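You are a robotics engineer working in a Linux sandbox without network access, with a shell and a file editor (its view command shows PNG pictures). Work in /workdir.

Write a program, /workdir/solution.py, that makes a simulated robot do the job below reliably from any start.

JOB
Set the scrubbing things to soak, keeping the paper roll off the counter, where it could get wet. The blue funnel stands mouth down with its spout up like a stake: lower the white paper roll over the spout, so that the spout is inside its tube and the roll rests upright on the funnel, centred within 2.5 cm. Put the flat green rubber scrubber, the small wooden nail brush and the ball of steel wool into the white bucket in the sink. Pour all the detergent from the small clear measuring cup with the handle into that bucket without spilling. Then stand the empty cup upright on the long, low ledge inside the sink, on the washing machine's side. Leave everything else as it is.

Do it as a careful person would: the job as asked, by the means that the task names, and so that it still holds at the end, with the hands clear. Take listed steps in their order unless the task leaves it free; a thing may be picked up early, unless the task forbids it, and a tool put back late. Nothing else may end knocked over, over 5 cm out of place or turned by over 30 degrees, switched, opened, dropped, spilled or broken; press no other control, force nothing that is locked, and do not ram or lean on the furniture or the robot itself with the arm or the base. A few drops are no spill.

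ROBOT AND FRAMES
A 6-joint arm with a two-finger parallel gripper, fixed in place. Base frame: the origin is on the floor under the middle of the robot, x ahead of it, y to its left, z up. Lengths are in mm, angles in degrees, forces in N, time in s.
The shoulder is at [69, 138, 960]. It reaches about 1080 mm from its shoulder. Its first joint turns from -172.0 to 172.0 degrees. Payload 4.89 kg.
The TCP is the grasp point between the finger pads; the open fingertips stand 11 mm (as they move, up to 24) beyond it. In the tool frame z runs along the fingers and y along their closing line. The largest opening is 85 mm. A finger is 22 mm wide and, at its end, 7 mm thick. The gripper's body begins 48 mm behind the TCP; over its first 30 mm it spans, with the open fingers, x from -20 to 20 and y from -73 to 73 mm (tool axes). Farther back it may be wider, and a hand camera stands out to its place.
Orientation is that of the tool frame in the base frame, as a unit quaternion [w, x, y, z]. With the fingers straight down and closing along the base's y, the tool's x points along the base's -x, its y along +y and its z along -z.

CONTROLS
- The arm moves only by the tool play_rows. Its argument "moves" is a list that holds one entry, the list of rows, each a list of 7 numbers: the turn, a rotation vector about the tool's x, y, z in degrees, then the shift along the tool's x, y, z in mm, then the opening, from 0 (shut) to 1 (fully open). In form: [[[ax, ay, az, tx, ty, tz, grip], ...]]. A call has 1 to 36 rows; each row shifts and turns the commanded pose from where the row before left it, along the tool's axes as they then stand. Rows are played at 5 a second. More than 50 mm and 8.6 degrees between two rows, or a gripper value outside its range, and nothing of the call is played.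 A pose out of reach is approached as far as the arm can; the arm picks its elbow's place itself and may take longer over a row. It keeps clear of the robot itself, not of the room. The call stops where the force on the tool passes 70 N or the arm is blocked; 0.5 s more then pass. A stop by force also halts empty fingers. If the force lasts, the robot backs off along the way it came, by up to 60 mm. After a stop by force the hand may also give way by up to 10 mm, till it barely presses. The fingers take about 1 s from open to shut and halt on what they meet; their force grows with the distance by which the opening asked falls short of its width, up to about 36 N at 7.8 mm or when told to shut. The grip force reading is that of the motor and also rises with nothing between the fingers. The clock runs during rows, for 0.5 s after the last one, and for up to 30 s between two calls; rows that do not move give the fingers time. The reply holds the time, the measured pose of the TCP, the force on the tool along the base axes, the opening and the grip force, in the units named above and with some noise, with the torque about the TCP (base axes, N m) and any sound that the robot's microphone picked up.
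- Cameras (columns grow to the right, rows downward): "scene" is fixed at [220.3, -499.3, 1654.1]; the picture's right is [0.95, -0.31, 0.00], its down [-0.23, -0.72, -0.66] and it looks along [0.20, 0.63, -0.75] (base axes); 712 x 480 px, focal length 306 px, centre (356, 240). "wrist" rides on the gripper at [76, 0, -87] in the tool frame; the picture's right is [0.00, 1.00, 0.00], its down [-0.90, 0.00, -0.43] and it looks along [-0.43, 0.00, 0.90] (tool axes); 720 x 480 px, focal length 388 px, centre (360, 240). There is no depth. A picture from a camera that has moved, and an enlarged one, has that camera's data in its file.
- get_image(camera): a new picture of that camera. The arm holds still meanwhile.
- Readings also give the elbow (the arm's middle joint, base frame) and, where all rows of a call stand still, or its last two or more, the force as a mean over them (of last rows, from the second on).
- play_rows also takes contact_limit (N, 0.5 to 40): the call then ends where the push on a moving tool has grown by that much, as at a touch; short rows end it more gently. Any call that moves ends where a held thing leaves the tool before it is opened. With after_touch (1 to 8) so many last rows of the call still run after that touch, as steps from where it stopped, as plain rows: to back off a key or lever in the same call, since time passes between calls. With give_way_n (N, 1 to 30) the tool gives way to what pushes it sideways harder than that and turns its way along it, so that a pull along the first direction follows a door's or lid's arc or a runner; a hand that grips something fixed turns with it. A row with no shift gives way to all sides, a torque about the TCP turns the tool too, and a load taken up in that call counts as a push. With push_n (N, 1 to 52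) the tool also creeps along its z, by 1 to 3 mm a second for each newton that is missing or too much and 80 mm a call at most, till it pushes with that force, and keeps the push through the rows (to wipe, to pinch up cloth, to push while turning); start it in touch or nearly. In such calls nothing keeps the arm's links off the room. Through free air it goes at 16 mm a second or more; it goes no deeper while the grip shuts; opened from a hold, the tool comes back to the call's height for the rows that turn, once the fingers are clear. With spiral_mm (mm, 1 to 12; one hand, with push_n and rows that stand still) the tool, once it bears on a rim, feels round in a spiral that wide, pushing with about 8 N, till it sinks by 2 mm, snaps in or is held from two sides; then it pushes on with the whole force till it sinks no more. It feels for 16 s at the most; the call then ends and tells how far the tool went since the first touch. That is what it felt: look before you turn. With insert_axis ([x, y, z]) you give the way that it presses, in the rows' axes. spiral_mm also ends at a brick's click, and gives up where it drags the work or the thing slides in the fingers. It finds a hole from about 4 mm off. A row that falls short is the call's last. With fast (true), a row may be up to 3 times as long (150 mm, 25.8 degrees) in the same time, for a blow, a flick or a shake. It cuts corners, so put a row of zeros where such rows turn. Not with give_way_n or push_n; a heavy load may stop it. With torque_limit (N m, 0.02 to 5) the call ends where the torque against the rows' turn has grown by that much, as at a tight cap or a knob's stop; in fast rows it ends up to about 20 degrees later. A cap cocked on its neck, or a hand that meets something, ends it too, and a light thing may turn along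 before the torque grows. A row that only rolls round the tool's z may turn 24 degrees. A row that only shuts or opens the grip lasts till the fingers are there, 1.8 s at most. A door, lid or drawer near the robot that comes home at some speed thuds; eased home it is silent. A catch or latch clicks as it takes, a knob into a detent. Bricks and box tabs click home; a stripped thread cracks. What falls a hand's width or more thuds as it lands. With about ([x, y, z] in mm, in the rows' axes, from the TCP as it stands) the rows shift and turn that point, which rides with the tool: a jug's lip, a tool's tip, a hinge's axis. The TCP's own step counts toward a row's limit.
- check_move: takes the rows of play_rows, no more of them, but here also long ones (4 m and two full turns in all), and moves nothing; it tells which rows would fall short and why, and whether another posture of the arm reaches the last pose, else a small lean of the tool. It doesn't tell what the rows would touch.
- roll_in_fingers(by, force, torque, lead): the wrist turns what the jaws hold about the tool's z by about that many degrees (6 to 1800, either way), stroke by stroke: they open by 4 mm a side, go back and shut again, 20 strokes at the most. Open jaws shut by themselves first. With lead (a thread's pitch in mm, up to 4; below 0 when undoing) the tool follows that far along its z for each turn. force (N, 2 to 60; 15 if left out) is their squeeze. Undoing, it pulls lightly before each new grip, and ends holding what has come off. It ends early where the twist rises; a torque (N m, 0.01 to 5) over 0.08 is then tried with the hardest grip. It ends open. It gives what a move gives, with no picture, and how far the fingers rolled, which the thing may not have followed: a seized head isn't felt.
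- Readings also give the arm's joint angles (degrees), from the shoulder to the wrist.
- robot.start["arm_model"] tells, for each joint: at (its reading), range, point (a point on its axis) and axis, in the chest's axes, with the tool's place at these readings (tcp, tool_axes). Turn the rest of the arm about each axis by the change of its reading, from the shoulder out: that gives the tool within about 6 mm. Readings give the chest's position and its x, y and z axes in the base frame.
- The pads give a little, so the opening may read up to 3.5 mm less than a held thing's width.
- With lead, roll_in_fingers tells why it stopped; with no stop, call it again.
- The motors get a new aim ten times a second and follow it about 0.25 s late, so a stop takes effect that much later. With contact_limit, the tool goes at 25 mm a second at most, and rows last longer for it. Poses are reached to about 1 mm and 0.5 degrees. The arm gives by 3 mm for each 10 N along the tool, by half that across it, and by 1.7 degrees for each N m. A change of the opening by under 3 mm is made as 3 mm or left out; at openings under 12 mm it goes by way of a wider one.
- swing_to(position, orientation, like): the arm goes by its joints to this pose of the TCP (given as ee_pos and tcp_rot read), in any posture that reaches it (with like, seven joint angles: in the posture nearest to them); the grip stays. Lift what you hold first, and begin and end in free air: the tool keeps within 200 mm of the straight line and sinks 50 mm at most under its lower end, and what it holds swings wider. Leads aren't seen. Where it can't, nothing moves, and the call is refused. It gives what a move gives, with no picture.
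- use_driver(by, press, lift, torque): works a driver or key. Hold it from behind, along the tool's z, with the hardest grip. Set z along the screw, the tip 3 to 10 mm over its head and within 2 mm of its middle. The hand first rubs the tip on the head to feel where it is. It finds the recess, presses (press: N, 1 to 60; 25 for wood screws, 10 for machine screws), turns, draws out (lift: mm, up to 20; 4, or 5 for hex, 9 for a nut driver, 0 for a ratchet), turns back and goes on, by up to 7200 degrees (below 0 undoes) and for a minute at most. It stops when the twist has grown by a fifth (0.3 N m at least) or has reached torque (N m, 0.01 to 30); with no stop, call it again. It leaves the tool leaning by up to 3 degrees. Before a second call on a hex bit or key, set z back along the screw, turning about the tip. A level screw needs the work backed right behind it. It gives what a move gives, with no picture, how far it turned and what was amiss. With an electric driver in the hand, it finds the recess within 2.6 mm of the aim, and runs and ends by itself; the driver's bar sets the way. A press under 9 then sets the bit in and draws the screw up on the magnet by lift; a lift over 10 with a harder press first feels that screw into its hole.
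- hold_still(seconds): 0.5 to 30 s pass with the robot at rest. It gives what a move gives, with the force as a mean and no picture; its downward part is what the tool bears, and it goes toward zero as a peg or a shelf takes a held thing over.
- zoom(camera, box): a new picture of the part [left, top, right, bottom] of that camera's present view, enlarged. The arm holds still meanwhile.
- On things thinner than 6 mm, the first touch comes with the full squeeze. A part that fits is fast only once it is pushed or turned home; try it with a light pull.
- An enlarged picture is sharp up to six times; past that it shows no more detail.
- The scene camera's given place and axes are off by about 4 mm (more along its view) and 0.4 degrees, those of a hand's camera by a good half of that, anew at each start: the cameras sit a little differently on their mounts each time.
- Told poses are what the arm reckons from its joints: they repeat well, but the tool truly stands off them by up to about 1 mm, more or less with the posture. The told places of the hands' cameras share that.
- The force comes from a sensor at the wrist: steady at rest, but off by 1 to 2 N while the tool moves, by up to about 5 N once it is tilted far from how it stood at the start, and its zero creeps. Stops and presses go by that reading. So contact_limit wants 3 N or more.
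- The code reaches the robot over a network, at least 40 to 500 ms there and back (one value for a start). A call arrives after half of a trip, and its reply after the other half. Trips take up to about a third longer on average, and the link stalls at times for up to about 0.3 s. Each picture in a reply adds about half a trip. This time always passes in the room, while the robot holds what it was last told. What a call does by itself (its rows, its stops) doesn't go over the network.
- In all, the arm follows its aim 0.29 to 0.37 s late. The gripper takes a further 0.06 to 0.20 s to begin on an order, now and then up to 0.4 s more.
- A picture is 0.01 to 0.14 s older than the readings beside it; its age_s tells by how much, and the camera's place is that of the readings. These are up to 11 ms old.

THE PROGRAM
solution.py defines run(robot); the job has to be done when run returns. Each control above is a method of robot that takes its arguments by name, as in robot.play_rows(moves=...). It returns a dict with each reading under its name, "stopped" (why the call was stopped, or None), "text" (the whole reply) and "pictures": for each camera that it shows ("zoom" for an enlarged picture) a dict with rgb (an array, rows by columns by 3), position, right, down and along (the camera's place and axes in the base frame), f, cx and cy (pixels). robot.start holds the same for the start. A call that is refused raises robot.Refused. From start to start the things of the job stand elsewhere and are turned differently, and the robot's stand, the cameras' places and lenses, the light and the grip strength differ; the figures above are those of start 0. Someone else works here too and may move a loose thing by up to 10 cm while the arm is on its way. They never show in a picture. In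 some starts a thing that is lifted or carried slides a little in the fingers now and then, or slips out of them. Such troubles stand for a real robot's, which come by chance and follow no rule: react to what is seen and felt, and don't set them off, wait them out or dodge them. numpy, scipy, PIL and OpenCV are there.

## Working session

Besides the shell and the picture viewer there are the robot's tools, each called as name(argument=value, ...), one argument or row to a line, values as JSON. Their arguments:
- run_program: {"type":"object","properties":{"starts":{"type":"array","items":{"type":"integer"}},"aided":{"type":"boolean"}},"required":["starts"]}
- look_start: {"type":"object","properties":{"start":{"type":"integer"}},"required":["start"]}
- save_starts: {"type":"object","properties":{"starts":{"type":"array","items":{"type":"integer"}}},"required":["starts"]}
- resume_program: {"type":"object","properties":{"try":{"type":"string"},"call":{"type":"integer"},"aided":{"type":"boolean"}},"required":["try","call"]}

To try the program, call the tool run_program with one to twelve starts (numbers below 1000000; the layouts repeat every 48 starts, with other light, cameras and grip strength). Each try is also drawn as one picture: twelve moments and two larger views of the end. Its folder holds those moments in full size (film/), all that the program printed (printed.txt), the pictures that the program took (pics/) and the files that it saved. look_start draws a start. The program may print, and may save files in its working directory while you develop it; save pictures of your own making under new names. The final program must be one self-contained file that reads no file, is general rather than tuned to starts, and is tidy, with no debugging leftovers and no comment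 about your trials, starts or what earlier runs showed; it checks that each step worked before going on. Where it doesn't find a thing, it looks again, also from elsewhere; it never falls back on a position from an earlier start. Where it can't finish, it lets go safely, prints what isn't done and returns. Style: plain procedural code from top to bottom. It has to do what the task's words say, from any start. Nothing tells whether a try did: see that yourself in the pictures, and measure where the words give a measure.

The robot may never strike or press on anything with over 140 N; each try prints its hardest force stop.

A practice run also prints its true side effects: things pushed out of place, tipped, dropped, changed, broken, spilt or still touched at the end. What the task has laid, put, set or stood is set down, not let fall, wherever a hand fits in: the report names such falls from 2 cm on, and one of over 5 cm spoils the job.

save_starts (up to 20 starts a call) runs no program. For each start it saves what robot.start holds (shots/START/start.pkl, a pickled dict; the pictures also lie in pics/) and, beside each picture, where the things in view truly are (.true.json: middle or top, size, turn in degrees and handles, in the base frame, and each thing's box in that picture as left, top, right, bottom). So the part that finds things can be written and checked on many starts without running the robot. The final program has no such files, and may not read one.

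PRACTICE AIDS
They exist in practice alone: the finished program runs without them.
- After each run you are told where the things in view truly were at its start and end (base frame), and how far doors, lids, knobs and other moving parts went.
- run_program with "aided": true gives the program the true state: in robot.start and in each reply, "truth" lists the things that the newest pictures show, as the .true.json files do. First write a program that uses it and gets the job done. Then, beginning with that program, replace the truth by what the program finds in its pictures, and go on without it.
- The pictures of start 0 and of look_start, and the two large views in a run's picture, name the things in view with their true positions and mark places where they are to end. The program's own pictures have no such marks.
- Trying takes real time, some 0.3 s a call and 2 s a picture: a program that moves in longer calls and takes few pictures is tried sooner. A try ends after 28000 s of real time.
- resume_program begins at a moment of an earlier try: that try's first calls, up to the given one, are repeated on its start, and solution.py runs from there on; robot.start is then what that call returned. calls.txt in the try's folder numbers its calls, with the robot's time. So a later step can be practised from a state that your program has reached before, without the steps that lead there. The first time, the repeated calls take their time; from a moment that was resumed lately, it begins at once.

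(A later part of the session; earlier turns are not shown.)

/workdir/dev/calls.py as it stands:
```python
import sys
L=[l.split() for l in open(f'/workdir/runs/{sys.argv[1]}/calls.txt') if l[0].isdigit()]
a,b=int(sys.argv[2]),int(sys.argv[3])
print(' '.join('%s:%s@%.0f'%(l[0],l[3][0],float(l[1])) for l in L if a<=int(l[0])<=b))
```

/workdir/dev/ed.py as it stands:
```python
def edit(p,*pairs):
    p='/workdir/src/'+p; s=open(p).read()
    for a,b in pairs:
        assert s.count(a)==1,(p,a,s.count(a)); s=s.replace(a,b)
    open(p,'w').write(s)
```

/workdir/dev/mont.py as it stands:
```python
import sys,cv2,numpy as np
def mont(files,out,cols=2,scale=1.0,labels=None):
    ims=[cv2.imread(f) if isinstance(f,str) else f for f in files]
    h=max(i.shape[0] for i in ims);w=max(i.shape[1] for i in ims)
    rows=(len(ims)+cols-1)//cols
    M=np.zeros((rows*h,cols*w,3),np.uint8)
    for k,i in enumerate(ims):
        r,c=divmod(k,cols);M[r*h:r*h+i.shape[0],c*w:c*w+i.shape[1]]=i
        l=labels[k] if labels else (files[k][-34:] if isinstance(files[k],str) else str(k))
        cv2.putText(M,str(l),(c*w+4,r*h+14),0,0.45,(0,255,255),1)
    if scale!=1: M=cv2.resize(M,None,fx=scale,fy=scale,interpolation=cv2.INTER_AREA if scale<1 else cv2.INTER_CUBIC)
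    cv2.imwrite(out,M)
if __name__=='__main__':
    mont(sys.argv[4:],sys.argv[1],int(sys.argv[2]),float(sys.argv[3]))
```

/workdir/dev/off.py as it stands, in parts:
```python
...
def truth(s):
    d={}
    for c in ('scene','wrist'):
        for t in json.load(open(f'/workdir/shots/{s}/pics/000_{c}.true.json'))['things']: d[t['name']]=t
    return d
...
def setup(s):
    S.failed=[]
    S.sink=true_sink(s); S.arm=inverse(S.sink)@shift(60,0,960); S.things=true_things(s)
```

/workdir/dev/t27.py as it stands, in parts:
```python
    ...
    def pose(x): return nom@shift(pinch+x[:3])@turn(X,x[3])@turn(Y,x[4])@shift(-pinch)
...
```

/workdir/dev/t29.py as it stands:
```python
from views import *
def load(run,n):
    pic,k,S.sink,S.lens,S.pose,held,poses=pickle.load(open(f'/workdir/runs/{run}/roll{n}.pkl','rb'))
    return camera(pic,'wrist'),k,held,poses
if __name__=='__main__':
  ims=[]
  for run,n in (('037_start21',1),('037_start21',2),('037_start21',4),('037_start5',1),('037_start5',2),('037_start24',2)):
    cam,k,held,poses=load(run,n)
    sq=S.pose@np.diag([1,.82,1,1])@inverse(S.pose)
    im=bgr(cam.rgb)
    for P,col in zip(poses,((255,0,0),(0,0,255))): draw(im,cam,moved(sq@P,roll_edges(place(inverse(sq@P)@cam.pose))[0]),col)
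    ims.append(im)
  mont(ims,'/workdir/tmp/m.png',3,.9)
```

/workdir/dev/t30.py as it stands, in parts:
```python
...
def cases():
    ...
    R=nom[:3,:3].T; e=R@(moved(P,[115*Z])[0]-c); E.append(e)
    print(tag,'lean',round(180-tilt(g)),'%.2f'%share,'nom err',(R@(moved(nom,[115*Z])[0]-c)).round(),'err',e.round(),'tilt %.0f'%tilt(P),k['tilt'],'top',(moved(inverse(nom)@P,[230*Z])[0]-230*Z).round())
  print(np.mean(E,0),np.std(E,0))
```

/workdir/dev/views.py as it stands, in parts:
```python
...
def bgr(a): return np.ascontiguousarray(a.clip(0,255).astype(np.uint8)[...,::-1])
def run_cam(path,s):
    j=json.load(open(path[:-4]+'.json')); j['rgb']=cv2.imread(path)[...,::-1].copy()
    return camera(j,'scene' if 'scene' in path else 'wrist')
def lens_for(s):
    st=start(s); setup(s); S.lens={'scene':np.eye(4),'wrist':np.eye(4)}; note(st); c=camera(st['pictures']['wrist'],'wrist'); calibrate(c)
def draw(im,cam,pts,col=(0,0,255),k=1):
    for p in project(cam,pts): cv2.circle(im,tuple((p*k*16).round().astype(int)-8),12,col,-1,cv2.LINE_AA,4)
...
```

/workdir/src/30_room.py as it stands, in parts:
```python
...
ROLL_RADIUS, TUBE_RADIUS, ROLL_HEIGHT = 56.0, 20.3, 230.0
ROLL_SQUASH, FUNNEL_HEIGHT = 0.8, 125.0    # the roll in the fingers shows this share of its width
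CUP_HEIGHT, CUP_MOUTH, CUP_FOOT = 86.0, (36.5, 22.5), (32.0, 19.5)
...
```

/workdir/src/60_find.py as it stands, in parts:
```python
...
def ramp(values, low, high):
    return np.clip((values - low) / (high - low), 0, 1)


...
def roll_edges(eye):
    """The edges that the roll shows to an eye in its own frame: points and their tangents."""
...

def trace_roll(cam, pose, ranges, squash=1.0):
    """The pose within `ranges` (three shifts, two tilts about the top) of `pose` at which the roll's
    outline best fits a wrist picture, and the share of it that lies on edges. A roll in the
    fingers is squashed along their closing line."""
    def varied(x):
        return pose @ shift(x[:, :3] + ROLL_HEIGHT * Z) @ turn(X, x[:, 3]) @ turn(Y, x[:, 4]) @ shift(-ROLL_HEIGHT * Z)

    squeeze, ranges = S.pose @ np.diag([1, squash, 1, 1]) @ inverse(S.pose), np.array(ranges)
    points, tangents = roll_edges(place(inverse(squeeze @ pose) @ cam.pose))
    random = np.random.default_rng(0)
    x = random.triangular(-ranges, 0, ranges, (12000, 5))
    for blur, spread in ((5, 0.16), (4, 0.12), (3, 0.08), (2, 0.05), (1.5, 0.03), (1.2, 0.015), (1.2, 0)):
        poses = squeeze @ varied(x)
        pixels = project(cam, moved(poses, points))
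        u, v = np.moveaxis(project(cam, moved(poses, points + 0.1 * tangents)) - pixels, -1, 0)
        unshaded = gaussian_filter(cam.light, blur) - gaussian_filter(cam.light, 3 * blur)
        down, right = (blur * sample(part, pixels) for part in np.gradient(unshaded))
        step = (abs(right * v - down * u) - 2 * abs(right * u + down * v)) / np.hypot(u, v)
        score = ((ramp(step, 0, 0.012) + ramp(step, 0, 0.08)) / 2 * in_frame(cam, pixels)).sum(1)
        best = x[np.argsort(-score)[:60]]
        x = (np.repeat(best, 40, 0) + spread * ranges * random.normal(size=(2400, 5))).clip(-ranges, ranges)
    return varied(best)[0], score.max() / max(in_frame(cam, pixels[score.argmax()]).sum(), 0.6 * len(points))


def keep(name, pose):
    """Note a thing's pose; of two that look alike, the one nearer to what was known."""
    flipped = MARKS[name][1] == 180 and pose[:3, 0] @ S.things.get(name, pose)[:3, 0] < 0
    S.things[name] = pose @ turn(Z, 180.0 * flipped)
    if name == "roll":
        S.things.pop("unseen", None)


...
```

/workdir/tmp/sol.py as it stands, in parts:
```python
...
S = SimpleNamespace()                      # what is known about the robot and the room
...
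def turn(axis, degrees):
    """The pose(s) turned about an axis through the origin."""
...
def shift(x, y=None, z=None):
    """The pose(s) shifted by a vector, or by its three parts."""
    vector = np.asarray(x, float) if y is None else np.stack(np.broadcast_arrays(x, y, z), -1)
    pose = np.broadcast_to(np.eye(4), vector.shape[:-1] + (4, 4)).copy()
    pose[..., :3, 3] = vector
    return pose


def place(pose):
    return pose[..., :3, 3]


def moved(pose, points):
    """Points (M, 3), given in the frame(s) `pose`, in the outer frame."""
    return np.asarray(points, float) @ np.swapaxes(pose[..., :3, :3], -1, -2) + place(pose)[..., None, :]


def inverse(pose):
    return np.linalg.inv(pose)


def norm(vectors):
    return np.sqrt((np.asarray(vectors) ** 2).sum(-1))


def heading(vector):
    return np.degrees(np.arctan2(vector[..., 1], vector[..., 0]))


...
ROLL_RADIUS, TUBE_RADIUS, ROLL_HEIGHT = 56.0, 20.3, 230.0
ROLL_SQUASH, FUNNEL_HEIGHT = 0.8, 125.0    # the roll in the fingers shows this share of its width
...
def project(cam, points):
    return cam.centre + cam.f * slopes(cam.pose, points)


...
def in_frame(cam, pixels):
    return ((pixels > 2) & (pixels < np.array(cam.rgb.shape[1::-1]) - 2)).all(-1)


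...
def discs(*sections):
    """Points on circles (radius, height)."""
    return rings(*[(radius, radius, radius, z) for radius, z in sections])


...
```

View /workdir/tmp/m.png

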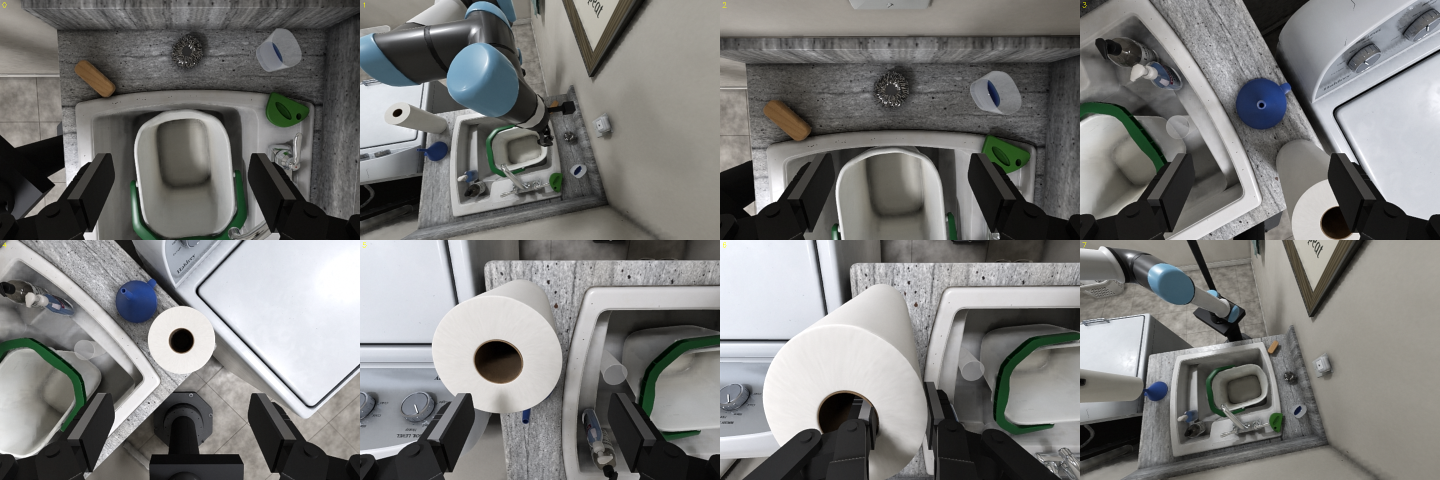

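```bash
cd /workdir; python3 dev/calls.py 037_start5 20 50; cd dev; python3 - <<'E'
from off import *
for s in range(36): setup(s); print(s,place(S.things['funnel'])[:2].round(),end=' ')
E
cat > ../solution.py <<'E'
import numpy as np
from scipy.spatial.transform import Rotation as R
def run(robot):
    r=robot.hold_still(seconds=1); print(r['ee_pos'],r['force'])
    w,x,y,z=r['tcp_rot']; M=R.from_quat([x,y,z,w]).as_matrix(); d=M.T@[0,0,-3]
    for i in range(6):
        r=robot.play_rows(moves=[[[0,0,0,*d,0]]*36],contact_limit=4); print(r['ee_pos'],r['force'],r['wrist_torque'],r['stopped'])
        h=robot.hold_still(seconds=1); print('   ',h['force'])
        if r['ee_pos'][2]<1205: break
E
```

```text
20:c@42 21:p@50 22:g@50 23:p@52 24:p@54 25:p@57 26:p@59 27:p@62 28:g@62 29:c@63 30:p@67 31:g@67 32:g@67 33:p@71 34:h@72 35:p@74 36:p@76 37:c@76 38:p@79 39:p@81 40:p@87 41:h@88 42:p@89 43:p@92 44:p@93 45:c@93 46:p@96 47:g@96 48:c@97 49:p@99 50:g@99
0 [  -2. -145.] 1 [  97. -145.] 2 [  57. -177.] 3 [ 131. -133.] 4 [  54. -161.] 5 [   1. -157.] 6 [ 168. -161.] 7 [  81. -135.] 8 [ 260. -123.] 9 [  35. -170.] 10 [  78. -187.] 11 [ 265. -127.] 12 [ 238. -149.] 13 [ 133. -141.] 14 [  19. -164.] 15 [ 291. -174.] 16 [  19. -146.] 17 [  44. -161.] 18 [ 308. -137.] 19 [  53. -133.] 20 [ 154. -157.] 21 [ 295. -164.] 22 [ 201. -151.] 23 [  85. -184.] 24 [ 100. -171.] 25 [  90. -156.] 26 [ 185. -157.] 27 [  70. -170.] 28 [  96. -140.] 29 [  73. -173.] 30 [ 214. -148.] 31 [ 227. -171.] 32 [ 300. -154.] 33 [ 149. -148.] 34 [ 126. -171.] 35 [ 260. -137.] 
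```

resume_program(
  try="037_start5",
  call=32,
)

```text
start 5: the program ran to its end; ended at 87 s after 13 calls; force stops 0; side effects: kitchen roll is still touched; picture: runs/038_start5/film.png
truly, at the start (base frame, mm): kitchen roll middle [611.0, 8.0, 1029.0], turned 12.0 degrees; funnel middle [726.0, 125.0, 976.0], turned -41.0 degrees; silicone scrubber middle [453.0, 798.0, 935.0], turned -45.0 degrees; bucket middle [422.0, 501.0, 751.0], turned -39.0 degrees; nail brush middle [95.0, 540.0, 931.0], turned -177.0 degrees; steel scourer middle [199.0, 726.0, 931.0], turned -143.0 degrees; measuring cup middle [338.0, 853.0, 957.0], turned -15.0 degrees; sink ledge top [607.0, 242.0, 828.0], turned -45.0 degrees; night light middle [165.0, 774.0, 1216.0], turned 45.0 degrees
truly, at the end (base frame, mm): kitchen roll middle [715.0, 130.0, 1154.0], turned 13.0 degrees; funnel middle [726.0, 125.0, 976.0], turned -41.0 degrees; silicone scrubber middle [453.0, 798.0, 935.0], turned -45.0 degrees; bucket middle [422.0, 501.0, 751.0], turned -39.0 degrees; nail brush middle [95.0, 540.0, 931.0], turned -177.0 degrees; steel scourer middle [199.0, 726.0, 931.0], turned -143.0 degrees; measuring cup middle [338.0, 853.0, 957.0], turned -15.0 degrees; sink ledge top [607.0, 242.0, 828.0], turned -45.0 degrees; soil level dial middle [838.0, -16.0, 1024.0], turned to 76.0 degrees (shut 0.0, open 114.0); hand soap pump middle [717.0, 379.0, 976.0], slid to -0.0 (shut 0.0, open 9.0); castile soap pump middle [744.0, 452.0, 980.0], slid to -0.0 (shut 0.0, open 9.0); hand soap bottle middle [720.0, 378.0, 894.0], turned -41.0 degrees
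truly, parts that move: hand soap pump slides from 0 (shut) to 9 (open) mm: -0 at the start, -0 to -0 on the way, -0 at the end; castile soap pump slides from 0 (shut) to 9 (open) mm: -0 at the start, -0 to -0 on the way, -0 at the end; swivel spout turns from -35 (shut) to 60 (open) degrees: 35.5 at the start, 35.5 to 35.5 on the way, 35.5 at the end; cold tap handle turns from 0 (shut) to 80 (open) degrees: 0 at the start, 0 to 0 on the way, 0 at the end; bucket handle turns from 0 (shut) to 164 (open) degrees: -0 at the start, -0 to -0 on the way, -0 at the end; hot tap handle turns from 0 (shut) to 80 (open) degrees: 0 at the start, 0 to 0 on the way, 0 at the end; soil level dial turns from 0 (shut) to 114 (open) degrees: 76 at the start, 76 to 76 on the way, 76 at the end; wash temperature dial turns from 0 (shut) to 114 (open) degrees: 76 at the start, 76 to 76 on the way, 76 at the end
[691.6, 157.9, 1296.0] [0.4, -0.3, -1.7]
[691.5, 157.1, 1264.3] [0.0, 0.1, -0.4] [0.03, 0.02, 0.0] stopped in row 13: the force on the tool changed by as much as was asked; the commanded pose now lies on the row's line, as far along as the tool got
    [0.1, 0.0, 1.6]
[691.8, 157.7, 1264.5] [-0.4, 0.2, 0.7] [-0.04, 0.11, -0.01] stopped in row 3: the force on the tool changed by as much as was asked; the commanded pose now lies on the row's line, as far along as the tool got
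    [-0.4, -0.2, -0.8]
[692.1, 156.7, 1263.9] [-0.4, 0.0, -0.4] [0.12, 0.04, -0.01] stopped in row 3: the force on the tool changed by as much as was asked; the commanded pose now lies on the row's line, as far along as the tool got
    [-0.7, -0.4, 1.0]
[691.7, 156.6, 1264.1] [-0.3, -0.4, -1.2] [0.1, 0.04, 0.0] stopped in row 2: the force on the tool changed by as much as was asked; the commanded pose now lies on the row's line, as far along as the tool got
    [-0.5, -0.2, 0.0]
[691.4, 157.5, 1263.5] [0.0, 0.5, -0.2] [0.07, 0.01, 0.01] stopped in row 3: the force on the tool changed by as much as was asked; the commanded pose now lies on the row's line, as far along as the tool got
    [-0.1, 0.3, -0.2]
[691.6, 157.1, 1264.2] [0.0, -0.3, -0.8] [0.04, 0.17, -0.01] stopped in row 2: the force on the tool changed by as much as was asked; the commanded pose now lies on the row's line, as far along as the tool got
    [0.2, -0.2, -0.2]
```

```bash
cd /workdir/dev; cat > t32.py <<'E'
from views import *
ims=[]
for s in (5,1,24,9,15,30,21):
    lens_for(s); T=S.things['funnel']; best=[]
    for f in sorted(glob.glob(f'/workdir/runs/037_start{s}/pics/*_wrist.png'))[:8]:
        j=json.load(open(f[:-4]+'.json')); p=moved(inverse(S.sink),[j['position']])[0]; d=p-place(T)
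        best.append((norm(d[:2]),f))
    f=min(best)[1]; cam=run_cam(f,s)
    # view laid flat on the tip's level, in the funnel's frame
    g=np.stack(np.broadcast_arrays(np.arange(-30,30,.2)[None,:],np.arange(30,-30,-.2)[:,None],125.),-1)
    px=(project(cam,moved(T,g.reshape(-1,3))).reshape(300,300,2)-.5).astype(np.float32)
    im=bgr(cv2.remap(cam.rgb,px[...,0],px[...,1],cv2.INTER_CUBIC)*1.4)
    cv2.circle(im,(150,150),30,(0,0,255),1); cv2.circle(im,(150,150),95,(0,255,255),1); ims.append(im); print(s,moved(inverse(T),[place(cam.pose)])[0].round())
    if s==5: side=cam
lens_for(2); cam=run_cam('/workdir/runs/020_start2/pics/011_wrist.png',2); im=bgr(cam.rgb); im=cv2.resize(im,None,fx=2,fy=2,interpolation=cv2.INTER_CUBIC)
draw(im,cam,moved(S.things['funnel'],discs((6,125),(9,68))[::4]),k=2); ims.append(im[360:660,160:460])
mont(ims,'/workdir/tmp/m.png',4,1)
E
python3 t32.py
```

```text
5 [  0.   7. 445.]
1 [  3.   0. 448.]
24 [  1.  -2. 445.]
9 [ -3.   2. 445.]
15 [ 97. -26. 376.]
30 [  3.  -1. 374.]
21 [  5.  -6. 374.]
```

View /workdir/tmp/m.png

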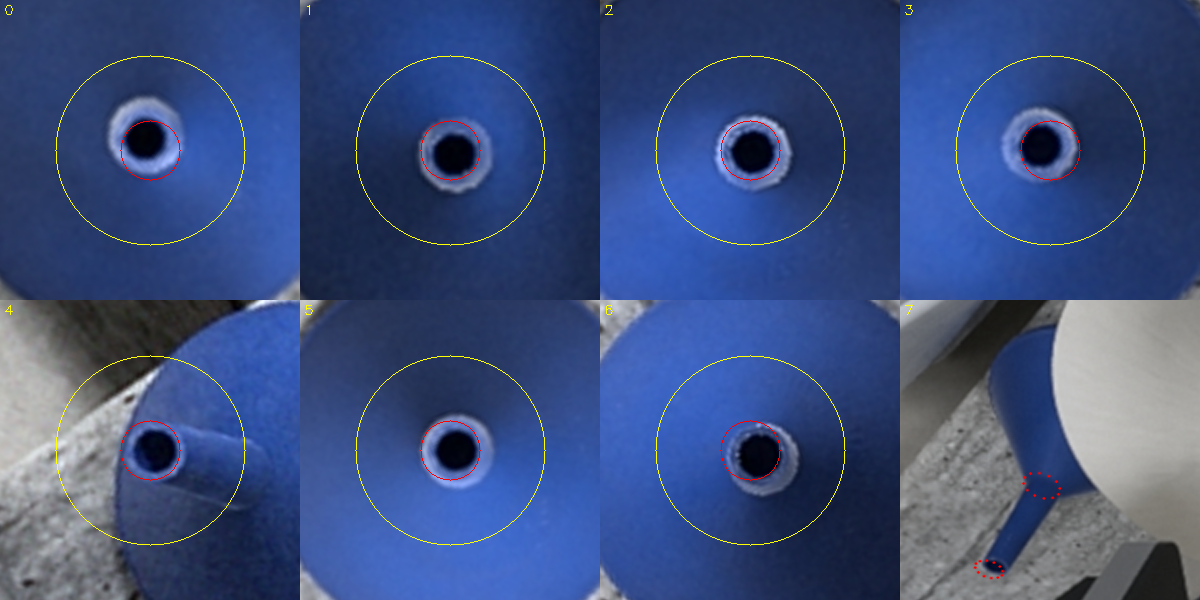

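```bash
cd /workdir/dev; cat > t31.py <<'E'
from t29 import *
END={30:((278,-878),(288,-863),3),15:((959,280),(969,293),2),9:((189,-865),(176,-854),2),24:((238,-762),(223,-761),3),1:((689,-348),(701,-353),2),5:((726,120),(721,134),6),21:((892,385),(889,371),4)}
for s,(fe,re,n) in END.items():
    cam,k,held,poses=load(f'037_start{s}',n); t=truth(s)['funnel']; a=np.radians(t['yaw'])
    ax=np.array(t['centre'][:2])-10*np.array([np.cos(a),np.sin(a)])
    T=S.sink@S.pose; y=T[:2,1]/norm(T[:2,1]); y*=np.sign(y@(place(T)[:2]-k['centre'][:2])); x=np.array([y[1],-y[0]]); x*=np.sign(x@T[:2,0]); M=np.array([x,y])
    d=np.array(fe)-t['centre'][:2]
    print(s,'(camera side, toward pinch): held centre-axis',M@(k['centre'][:2]-ax),'tilt',k['tilt'],'funnel pushed',M@d,'roll end - axis end',M@(re-ax-d),'TCP-centre',M@(place(T)[:2]-k['centre'][:2]))
for n in (2,4):
    cam,k,held,poses=load(f'037_start5',n); s=5; t=truth(s)['funnel']; a=np.radians(t['yaw'])
    ax=np.array(t['centre'][:2])-10*np.array([np.cos(a),np.sin(a)])
    T=S.sink@S.pose; y=T[:2,1]/norm(T[:2,1]); y*=np.sign(y@(place(T)[:2]-k['centre'][:2])); x=np.array([y[1],-y[0]]); x*=np.sign(x@T[:2,0]); M=np.array([x,y])
    print('miss',M@(k['centre'][:2]-ax),M@(place(T)[:2]-k['centre'][:2]))
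E
python3 t31.py
```

```text
30 (camera side, toward pinch): held centre-axis [-5.2  1.4] tilt 2 funnel pushed [-7.4  4.4] roll end - axis end [ 7.2 -3.5] TCP-centre [ 9.1 34.4]
15 (camera side, toward pinch): held centre-axis [-0.9  2.8] tilt 1 funnel pushed [-0.1  8.2] roll end - axis end [  2.7 -10.8] TCP-centre [ 8.3 33.8]
9 (camera side, toward pinch): held centre-axis [ 3.4 -1.9] tilt 1 funnel pushed [0. 0.] roll end - axis end [ 7.  -1.2] TCP-centre [ 7.2 36.1]
24 (camera side, toward pinch): held centre-axis [3.6 1. ] tilt 1 funnel pushed [2.2 6.4] roll end - axis end [ 1.4 -8.2] TCP-centre [ 4.6 34.2]
1 (camera side, toward pinch): held centre-axis [-0.5 -0.7] tilt 1 funnel pushed [-1.  2.] roll end - axis end [-2.6 -1.7] TCP-centre [ 3.5 36.6]
5 (camera side, toward pinch): held centre-axis [ 2.3 -1.1] tilt 1 funnel pushed [1.3 4.8] roll end - axis end [ 0.5 -7.8] TCP-centre [ 0.1 36.4]
21 (camera side, toward pinch): held centre-axis [2.  8.6] tilt 8 funnel pushed [-3.5  5. ] roll end - axis end [6.9 0.8] TCP-centre [22.8 43.2]
miss [1.4 2. ] [-1.2 35.6]
miss [3.6 0.4] [-2.4 35.6]
```

```bash
cd /workdir; cat > solution.py <<'E'
import numpy as np
from scipy.spatial.transform import Rotation as R
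def run(robot):
    r=robot.hold_still(seconds=1)
    w,x,y,z=r['tcp_rot']; M=R.from_quat([x,y,z,w]).as_matrix(); p0=np.array(r['ee_pos']); P=[p0]
    Y=np.array([-.655,.755,0]); X=np.array([.755,.655,0])
    def go(p,n,**k):
        d=M.T@(p-P[0])/n
        r=robot.play_rows(moves=[[[0,0,0,*d,0]]*n],**k); P[0]=np.array(r['ee_pos']); return r
    out=[]
    for a,b in [(0,v) for v in (-3,-6,-9,-12,-15,-18,-21,-24)]+[(u,-9) for u in (-18,-15,-12,-9,9,12,15,18)]:
        q=p0+a*X+b*Y; q[2]=1274; go(q,4); q[2]=1255; r=go(q,8,contact_limit=3); out.append((a,b,round(r['ee_pos'][2]))); q[2]=1274; go(q,4)
    print(out)
E
```

```text
(no output)
```

resume_program(
  try="037_start5",
  call=32,
)

```text
start 5: the program ran to its end; ended at 150 s after 49 calls; force stops 0; side effects: kitchen roll is still touched; picture: runs/039_start5/film.png
truly, at the start (base frame, mm): kitchen roll middle [611.0, 8.0, 1029.0], turned 12.0 degrees; funnel middle [726.0, 125.0, 976.0], turned -41.0 degrees; silicone scrubber middle [453.0, 798.0, 935.0], turned -45.0 degrees; bucket middle [422.0, 501.0, 751.0], turned -39.0 degrees; nail brush middle [95.0, 540.0, 931.0], turned -177.0 degrees; steel scourer middle [199.0, 726.0, 931.0], turned -143.0 degrees; measuring cup middle [338.0, 853.0, 957.0], turned -15.0 degrees; sink ledge top [607.0, 242.0, 828.0], turned -45.0 degrees; night light middle [165.0, 774.0, 1216.0], turned 45.0 degrees
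truly, at the end (base frame, mm): kitchen roll middle [735.0, 137.0, 1164.0], turned 13.0 degrees; funnel middle [725.0, 125.0, 976.0], turned -41.0 degrees; silicone scrubber middle [453.0, 798.0, 935.0], turned -45.0 degrees; bucket middle [422.0, 501.0, 751.0], turned -39.0 degrees; nail brush middle [95.0, 540.0, 931.0], turned -177.0 degrees; steel scourer middle [199.0, 726.0, 931.0], turned -143.0 degrees; measuring cup middle [338.0, 853.0, 957.0], turned -15.0 degrees; sink ledge top [607.0, 242.0, 828.0], turned -45.0 degrees; soil level dial middle [838.0, -16.0, 1024.0], turned to 76.0 degrees (shut 0.0, open 114.0); hand soap pump middle [717.0, 379.0, 976.0], slid to -0.0 (shut 0.0, open 9.0); wash temperature dial middle [914.0, -93.0, 1024.0], turned to 76.0 degrees (shut 0.0, open 114.0); castile soap pump middle [744.0, 452.0, 980.0], slid to -0.0 (shut 0.0, open 9.0); hand soap bottle middle [720.0, 378.0, 894.0], turned -41.0 degrees
truly, parts that move: soil level dial turns from 0 (shut) to 114 (open) degrees: 76 at the start, 76 to 76 on the way, 76 at the end; hand soap pump slides from 0 (shut) to 9 (open) mm: -0 at the start, -0 to -0 on the way, -0 at the end; wash temperature dial turns from 0 (shut) to 114 (open) degrees: 76 at the start, 76 to 76 on the way, 76 at the end; castile soap pump slides from 0 (shut) to 9 (open) mm: -0 at the start, -0 to -0 on the way, -0 at the end
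[(0, -3, 1255), (0, -6, 1255), (0, -9, 1254), (0, -12, 1255), (0, -15, 1255), (0, -18, 1255), (0, -21, 1264), (0, -24, 1264), (-18, -9, 1265), (-15, -9, 1265), (-12, -9, 1265), (-9, -9, 1256), (9, -9, 1255), (12, -9, 1256), (15, -9, 1255), (18, -9, 1264)]
```

```bash
cd /workdir/dev; cat > /tmp/e2.py <<'E'
import sys; sys.path.insert(0,'/workdir/dev')
p='/workdir/src/60_find.py'; s=open(p).read()
a=s.index('def trace_roll'); b=s.index('def keep(')
s=s[:a]+'''def edge_maps(cam):
    """For twelve directions: how clearly an edge runs that way at each pixel, faint ones too."""
    down, right = np.gradient(gaussian_filter(cam.light, 1.3) - gaussian_filter(cam.light, 4))
    maps = []
    for angle in np.radians(np.arange(0, 180, 15)):
        across, along = down * np.cos(angle) - right * np.sin(angle), down * np.sin(angle) + right * np.cos(angle)
        line = cv2.line(np.zeros((15, 15), np.float32), *[(round(7 + n * np.cos(angle)), round(7 + n * np.sin(angle))) for n in (7, -7)], 1)
        step = abs(cv2.filter2D(across, -1, line / line.sum())) - cv2.filter2D(abs(along), -1, line / line.sum())
        maps.append((ramp(step, 0, 0.005) + ramp(step, 0, 0.04)) / 2)
    return maps


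def trace_roll(cam, pose, ranges, squash=1.0):
    """The pose within `ranges` (three shifts, two tilts about the top) of `pose` at which the roll's
    outline best fits a wrist picture, and the share of it that lies on edges. A roll in the
    fingers is squashed along their closing line."""
    def varied(x):
        return pose @ shift(x[:, :3] + ROLL_HEIGHT * Z) @ turn(X, x[:, 3]) @ turn(Y, x[:, 4]) @ shift(-ROLL_HEIGHT * Z)

    squeeze, ranges = S.pose @ np.diag([1, squash, 1, 1]) @ inverse(S.pose), np.array(ranges)
    points, tangents = roll_edges(place(inverse(squeeze @ pose) @ cam.pose))
    random, edges = np.random.default_rng(0), edge_maps(cam)
    x = random.triangular(-ranges, 0, ranges, (12000, 5))
    for blur, spread in ((5, 0.16), (4, 0.12), (3, 0.08), (2, 0.05), (1.5, 0.03), (1.2, 0.015), (1, 0)):
        maps, poses = np.array([cv2.GaussianBlur(image, (0, 0), blur) for image in edges]), squeeze @ varied(x)
        pixels = project(cam, moved(poses, points))
        direction = (heading(project(cam, moved(poses, points + 0.1 * tangents)) - pixels) / 15).round().astype(int) % 12
        seen = in_frame(cam, pixels)
        column, row = np.moveaxis(pixels * seen[..., None], -1, 0).astype(int)
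        score = (maps[direction, row, column] * seen).sum(1)
        best = x[np.argsort(-score)[:60]]
        x = (np.repeat(best, 40, 0) + spread * ranges * random.normal(size=(2400, 5))).clip(-ranges, ranges)
    return varied(best)[0], score.max() / max(seen[score.argmax()].sum(), 0.6 * len(points))


'''+s[b:]
open(p,'w').write(s)
E
python3 /tmp/e2.py; OMP_NUM_THREADS=1 python3 t30.py; cat > t33.py <<'E'
from t30 import *
ims=[]
for tag,cam,k,nom,g in cases():
    if tag in ('037_start21 1','037_start21 2','037_start1 2'):
        P,share=trace_roll(cam,nom@shift(-6*Z),(10,7,13,15,10),ROLL_SQUASH)
        sq=S.pose@np.diag([1,.8,1,1])@inverse(S.pose); pts=roll_edges(place(inverse(sq@nom)@cam.pose))[0]
        for im in (bgr(cam.rgb),bgr(255*np.max(edge_maps(cam),0)[...,None]*[1,1,1])):
            draw(im,cam,moved(sq@P,pts)); draw(im,cam,moved(sq@nom,pts),(255,0,0)); ims.append(im)
mont(ims[::2]+ims[1::2],'/workdir/tmp/m.png',3,.9)
E
python3 t33.py
```

```text
037_start1 1 lean 12 0.58 nom err [-1.  2. -0.] err [-3.  1.  0.] tilt 1 1 top [-0.  1.  1.]
037_start1 2 lean 12 0.68 nom err [-1.  1. -0.] err [-4.  4.  1.] tilt 1 1 top [-1.  1.  1.]
037_start15 1 lean 55 0.63 nom err [-1.  1.  1.] err [-1.  1.  0.] tilt 1 1 top [-0.  1. -1.]
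037_start15 2 lean 55 0.72 nom err [-0.  2.  3.] err [-2.  1.  1.] tilt 1 1 top [ 0.  1. -2.]
037_start21 1 lean 45 0.58 nom err [ 2. -2.  4.] err [-9. -4. -3.] tilt 10 2 top [ 7. -7. -8.]
037_start21 2 lean 45 0.57 nom err [ 2. -2.  4.] err [-10.  -1.  -2.] tilt 2 7 top [ 6. -7. -8.]
037_start21 3 lean 45 0.55 nom err [ 3. -2.  4.] err [-9. -1. -2.] tilt 2 10 top [ 6. -7. -7.]
037_start21 4 lean 45 0.57 nom err [ 2. -2.  3.] err [-10.  -0.  -3.] tilt 2 8 top [ 7. -7. -8.]
037_start21 6 lean 45 0.61 nom err [-14. -16.  -2.] err [0. 4. 1.] tilt 11 11 top [0. 2. 1.]
037_start21 7 lean 45 0.57 nom err [-8. 12. -1.] err [-1. -3.  0.] tilt 9 8 top [-1.  1.  0.]
037_start21 8 lean 45 0.56 nom err [-7. 12. -0.] err [ 1. -2.  1.] tilt 1 0 top [-1.  0.  0.]
037_start24 1 lean 24 0.69 nom err [-1.  2.  0.] err [-1. -3. -2.] tilt 1 0 top [ 0. -2. -2.]
037_start24 2 lean 24 0.65 nom err [-1.  1.  0.] err [ 3. -1. -1.] tilt 1 1 top [ 3. -1. -2.]
037_start24 3 lean 24 0.65 nom err [-2.  1. -0.] err [ 2. -1. -2.] tilt 0 1 top [ 2. -1. -1.]
037_start30 1 lean 35 0.68 nom err [-7. -0.  4.] err [-5.  3.  0.] tilt 2 3 top [-2.  2. -4.]
037_start30 2 lean 35 0.74 nom err [ 0. -0. -1.] err [-3.  1.  1.] tilt 0 1 top [-3.  0.  1.]
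037_start30 3 lean 35 0.62 nom err [-2. -1. -0.] err [-2.  1.  1.] tilt 1 2 top [-2.  1.  1.]
037_start5 1 lean 0 0.60 nom err [ 1.  1. -0.] err [ 3. -2. -2.] tilt 1 1 top [ 1. -0. -2.]
037_start5 2 lean 0 0.67 nom err [1. 1. 1.] err [ 2.  0. -2.] tilt 1 1 top [ 1. -1. -2.]
037_start5 3 lean 0 0.61 nom err [ 1.  1. -1.] err [ 3. -2. -2.] tilt 1 0 top [ 1. -1. -1.]
037_start5 4 lean 0 0.66 nom err [ 1.  1. -1.] err [ 3. -1. -2.] tilt 1 1 top [ 1. -2. -1.]
037_start5 5 lean 0 0.57 nom err [0. 1. 1.] err [ 2. -2. -0.] tilt 1 0 top [ 2. -2. -1.]
037_start5 6 lean 0 0.65 nom err [-0.  0.  1.] err [-0. -2. -1.] tilt 1 1 top [-0. -4. -1.]
037_start9 1 lean 35 0.72 nom err [-0.  2. -1.] err [-0. -1. -2.] tilt 1 1 top [ 0. -1. -1.]
037_start9 2 lean 35 0.64 nom err [-1.  2. -1.] err [-1. -0. -2.] tilt 1 1 top [ 0.  1. -1.]
033_start30 lean 35 0.64 nom err [ 6.  7. 11.] err [-5.  2.  0.] tilt 6 6 top [ -4.   5. -11.]
034_start30 lean 35 0.62 nom err [ 4. 15. 14.] err [-5.  9.  1.] tilt 6 9 top [ -1.   3. -13.]
035_start15 lean 55 0.59 nom err [ -8. -20.  10.] err [-3.  2. -1.] tilt 12 11 top [  6.  -2. -13.]
036_start9 lean 35 0.63 nom err [-9. -3.  2.] err [ 3. -2. -1.] tilt 4 4 top [ 3. -2. -4.]
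[-1.8 -0.  -0.8] [3.9 2.5 1.3]
```

View /workdir/tmp/m.png

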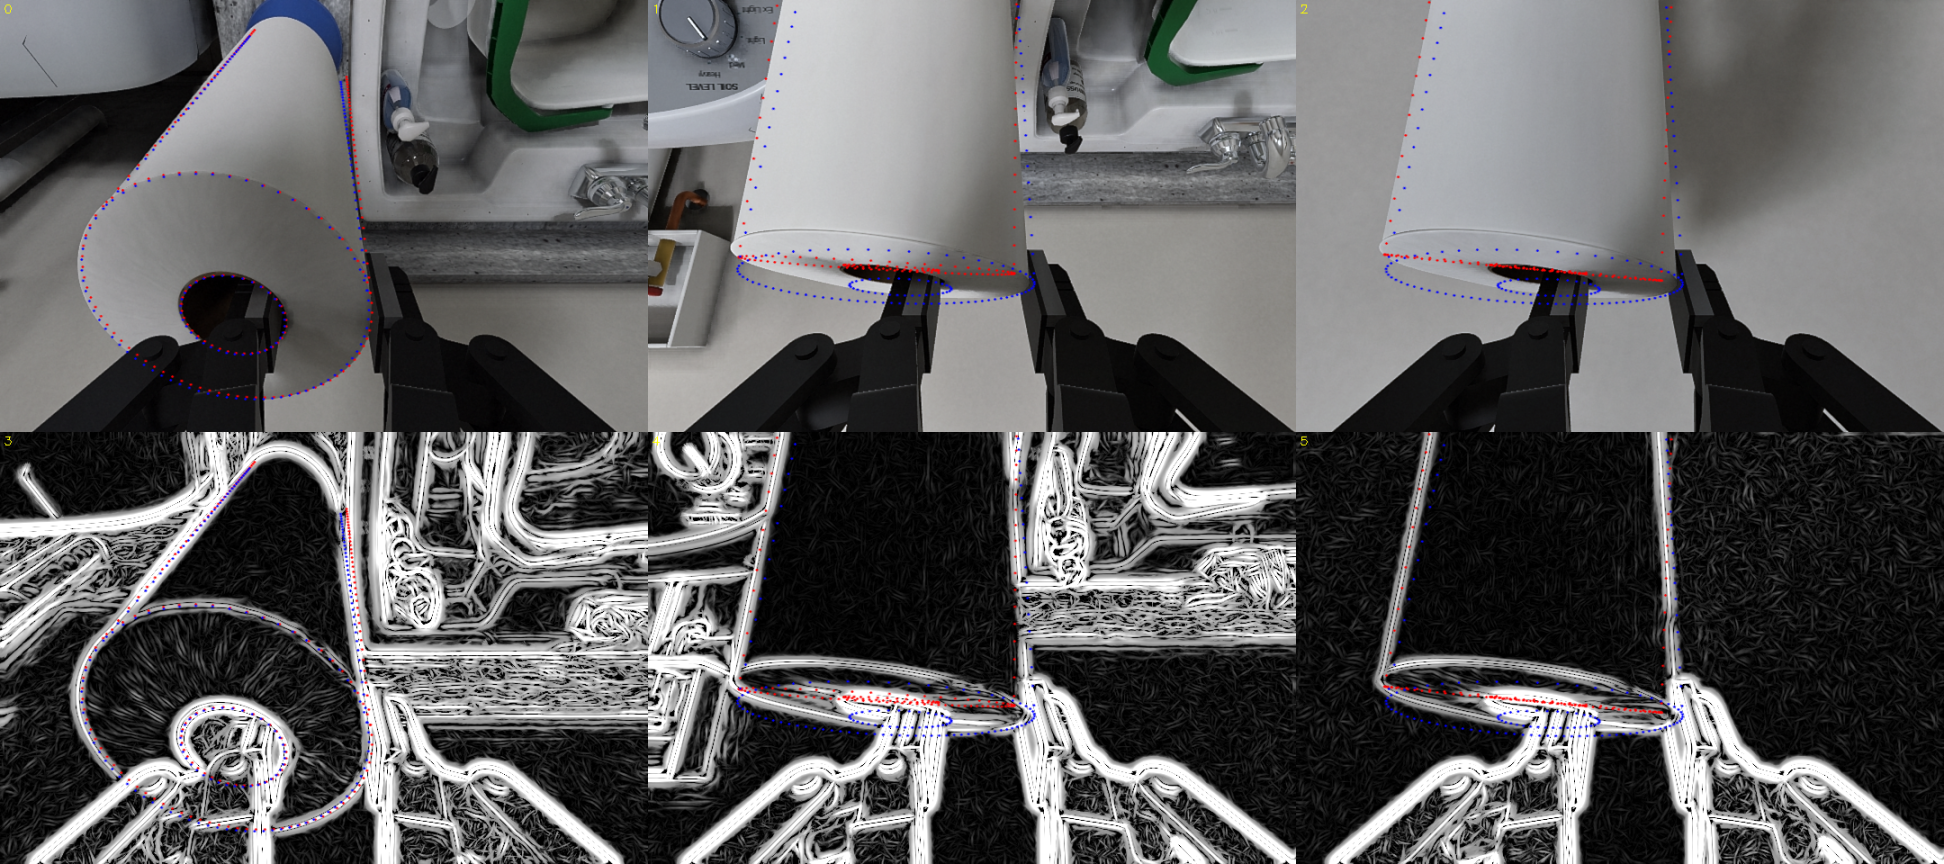

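```bash
cd /workdir/dev; cat > /tmp/e2.py <<'E'
import sys; sys.path.insert(0,'/workdir/dev')
p='/workdir/src/60_find.py'; s=open(p).read()
a=s.index('def edge_maps'); b=s.index('def keep(')
s=s[:a]+'''def edge_maps(cam):
    """For each of 24 directions: the thin lines where the picture gets brighter that way, faintly too."""
    def streak(degrees, reach):
        ends = np.round(7 + reach * np.outer((1, -1), turn(Z, degrees)[:2, 0])).astype(int)
        return cv2.line(np.zeros((15, 15), np.uint8), *ends.tolist(), 1)

    gradient = np.stack(np.gradient(gaussian_filter(cam.light, 1.3))[::-1], -1)
    maps = []
    for degrees in np.arange(0, 360, 15.0):
        kernel = streak(degrees + 90, 6)
        across, along = (cv2.filter2D(gradient @ axis, -1, kernel / kernel.sum()) for axis in turn(Z, degrees)[:2, :2].T)
        step = (across - abs(along) - abs(cv2.blur(across, (21, 21))) / 2) * (across >= cv2.dilate(across, streak(degrees, 3)))
        maps.append((ramp(step, 0.001, 0.008) + ramp(step, 0, 0.04)).astype(np.float32) / 2)
    return maps


def trace_roll(cam, pose, ranges, held=False):
    """The pose within `ranges` (three shifts, two tilts about the top) of `pose` at which the roll's
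    outline best fits a wrist picture, and the share of it that lies on edges."""
    def varied(x):
        return pose @ shift(x[:, :3] + ROLL_HEIGHT * Z) @ turn(X, x[:, 3]) @ turn(Y, x[:, 4]) @ shift(-ROLL_HEIGHT * Z)

    def shown(x):                                            # a held roll is squashed along the closing line
        return S.pose @ (np.eye(4) - np.diag([0, 1, 0, 0]) * held * (ROLL_SQUASH + x[:, 5, None, None])) @ inverse(S.pose) @ varied(x)

    points, tangents = roll_edges(place(inverse(pose) @ cam.pose))
    either_way = np.where(norm(points[:, :2]) > 40, 1, -0.5)                  # only the tube is sure to be darker
    random, edges, ranges = np.random.default_rng(0), edge_maps(cam), np.r_[ranges, SQR]
    x = random.triangular(-ranges, 0, ranges, (12000, 6))
    for blur, spread in ((6, 0.16), (4.5, 0.12), (3.5, 0.08), (2.5, 0.05), (2, 0.03), (1.5, 0.015), (1.5, 0)):
        maps, poses = 2.5 * blur * np.array([cv2.GaussianBlur(image, (0, 0), blur) for image in edges]), shown(x)
        pixels = project(cam, moved(poses, points))
        outward = (heading(project(cam, moved(poses, points + 0.1 * tangents)) - pixels) / 15).round().astype(int) + 6
        seen = in_frame(cam, pixels)
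        column, row = np.moveaxis(pixels * seen[..., None], -1, 0).astype(int)
        fits = maps[outward % 24, row, column] + either_way * maps[(outward + 12) % 24, row, column]
        score = (np.minimum(fits, 1) * seen).sum(1)
        best = x[np.argsort(-score)[:60]]
        x = (np.repeat(best, 40, 0) + spread * ranges * random.normal(size=(2400, 6))).clip(-ranges, ranges)
    S.dbg = best[0], shown(best)[0]
    return varied(best)[0], score.max() / max(seen[score.argmax()].sum(), 0.6 * len(points))


SQR = 0.025
'''+s[b:]
open(p,'w').write(s)
from ed import edit
edit('30_room.py',("0.8, 125.0   # the roll in the fingers shows this share of its width","0.19, 125.0  # the roll in the fingers loses this share of its width"))
E
python3 /tmp/e2.py; sed -i 's/,ROLL_SQUASH)/,True)/; s/230\*Z).round())$/230*Z).round(),"sq %.3f"%S.dbg[0][5])/' t30.py t33.py; sed -i 's/draw(im,cam,moved(sq@P,pts));/draw(im,cam,moved(S.dbg[1],pts));/' t33.py; time OMP_NUM_THREADS=1 python3 t30.py; python3 t33.py
```

```text
037_start1 1 lean 12 0.17 nom err [-1.  2. -0.] err [-16.  11.   4.] tilt 9 1 top [-2. -4.  3.] sq -0.024
037_start1 2 lean 12 0.16 nom err [-1.  1. -0.] err [-15.   4.   5.] tilt 10 1 top [ 6. -2.  3.] sq -0.025
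037_start15 1 lean 55 0.45 nom err [-1.  1.  1.] err [2. 1. 4.] tilt 3 1 top [-4. -1.  2.] sq -0.025
037_start15 2 lean 55 0.45 nom err [-0.  2.  3.] err [ 0. -2.  4.] tilt 3 1 top [-5. -4.  1.] sq -0.005
037_start21 1 lean 45 0.57 nom err [ 2. -2.  4.] err [-4.  6.  4.] tilt 8 2 top [ 9.  7. -0.] sq 0.025
037_start21 2 lean 45 0.57 nom err [ 2. -2.  4.] err [-2.  6.  5.] tilt 3 7 top [10.  7. -0.] sq 0.024
037_start21 3 lean 45 0.57 nom err [ 3. -2.  4.] err [-4.  6.  4.] tilt 5 10 top [ 8.  6. -0.] sq 0.024
037_start21 4 lean 45 0.56 nom err [ 2. -2.  3.] err [-6.  7.  4.] tilt 4 8 top [7. 7. 0.] sq 0.024
037_start21 6 lean 45 0.54 nom err [-14. -16.  -2.] err [-24. -20.  -5.] tilt 9 11 top [ 7. -0. -5.] sq -0.017
037_start21 7 lean 45 0.48 nom err [-8. 12. -1.] err [-22.   4.  -7.] tilt 10 8 top [ 4. -1. -7.] sq 0.014
037_start21 8 lean 45 0.52 nom err [-7. 12. -0.] err [-33.  10.  -6.] tilt 14 0 top [-6.  6. -8.] sq -0.007
037_start24 1 lean 24 0.18 nom err [-1.  2.  0.] err [-14.  20.   1.] tilt 10 0 top [-1.  3. -1.] sq -0.025
037_start24 2 lean 24 0.17 nom err [-1.  1.  0.] err [-13.  -9.   7.] tilt 11 1 top [ 8. -0.  5.] sq -0.004
037_start24 3 lean 24 0.16 nom err [-2.  1. -0.] err [-12.  29.  -1.] tilt 14 1 top [ 3.  7. -3.] sq -0.023
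037_start30 1 lean 35 0.22 nom err [-7. -0.  4.] err [-28.  -3.  12.] tilt 9 3 top [-3. -7.  7.] sq -0.011
037_start30 2 lean 35 0.20 nom err [ 0. -0. -1.] err [-11.   2.   8.] tilt 8 1 top [ 6. -1.  7.] sq -0.023
037_start30 3 lean 35 0.21 nom err [-2. -1. -0.] err [-13.  -8.  -2.] tilt 10 2 top [10. -4. -4.] sq 0.001
037_start5 1 lean 0 0.24 nom err [ 1.  1. -0.] err [-11.  16.  -0.] tilt 10 1 top [ 6.  6. -2.] sq -0.011
037_start5 2 lean 0 0.21 nom err [1. 1. 1.] err [-28.  21.   9.] tilt 13 1 top [-9.  6.  7.] sq -0.025
037_start5 3 lean 0 0.23 nom err [ 1.  1. -1.] err [-14.  15.   1.] tilt 8 0 top [-0.  7.  2.] sq -0.008
037_start5 4 lean 0 0.20 nom err [ 1.  1. -1.] err [-15.  15.   4.] tilt 6 1 top [-10.   6.   5.] sq -0.025
037_start5 5 lean 0 0.25 nom err [0. 1. 1.] err [-17.  28.   2.] tilt 11 0 top [-6.  7. -2.] sq -0.011
037_start5 6 lean 0 0.16 nom err [-0.  0.  1.] err [-20.  14.   4.] tilt 6 1 top [-10.   6.   3.] sq -0.025
037_start9 1 lean 35 0.25 nom err [-0.  2. -1.] err [-17.   2.   8.] tilt 9 1 top [1. 3. 7.] sq -0.004
037_start9 2 lean 35 0.22 nom err [-1.  2. -1.] err [-13.  -0.   6.] tilt 10 1 top [ 8. -2.  5.] sq 0.001
033_start30 lean 35 0.16 nom err [ 6.  7. 11.] err [-10.   2.  -1.] tilt 10 6 top [  4.   1. -14.] sq -0.020
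034_start30 lean 35 0.20 nom err [ 4. 15. 14.] err [-12.  31.  23.] tilt 12 9 top [-1. -1.  7.] sq -0.025
035_start15 lean 55 0.42 nom err [ -8. -20.  10.] err [ -7. -14.   4.] tilt 3 11 top [-0. -1. -7.] sq -0.009
036_start9 lean 35 0.24 nom err [-9. -3.  2.] err [-23.   3.  10.] tilt 10 4 top [6. 7. 6.] sq 0.024
[-13.8   6.8   3.8] [ 8.2 12.   5.8]Traceback (most recent call last):
  File "/tmp/e2.py", line 51, in <module>
    edit('30_room.py',("0.8, 125.0   # the roll in the fingers shows this share of its width","0.19, 125.0  # the roll in the fingers loses this share of its width"))
    ~~~~^^^^^^^^^^^^^^^^^^^^^^^^^^^^^^^^^^^^^^^^^^^^^^^^^^^^^^^^^^^^^^^^^^^^^^^^^^^^^^^^^^^^^^^^^^^^^^^^^^^^^^^^^^^^^^^^^^^^^^^^^^^^^^^^^^^^^^^^^^^^^^^^^^^^^^^^^^^^^^
  File "/workdir/dev/ed.py", line 4, in edit
    assert s.count(a)==1,(p,a,s.count(a)); s=s.replace(a,b)
           ^^^^^^^^^^^^^
AssertionError: ('/workdir/src/30_room.py', '0.8, 125.0   # the roll in the fingers shows this share of its width', 0)

real	0m47.914s
user	0m44.369s
sys	0m2.901s
```

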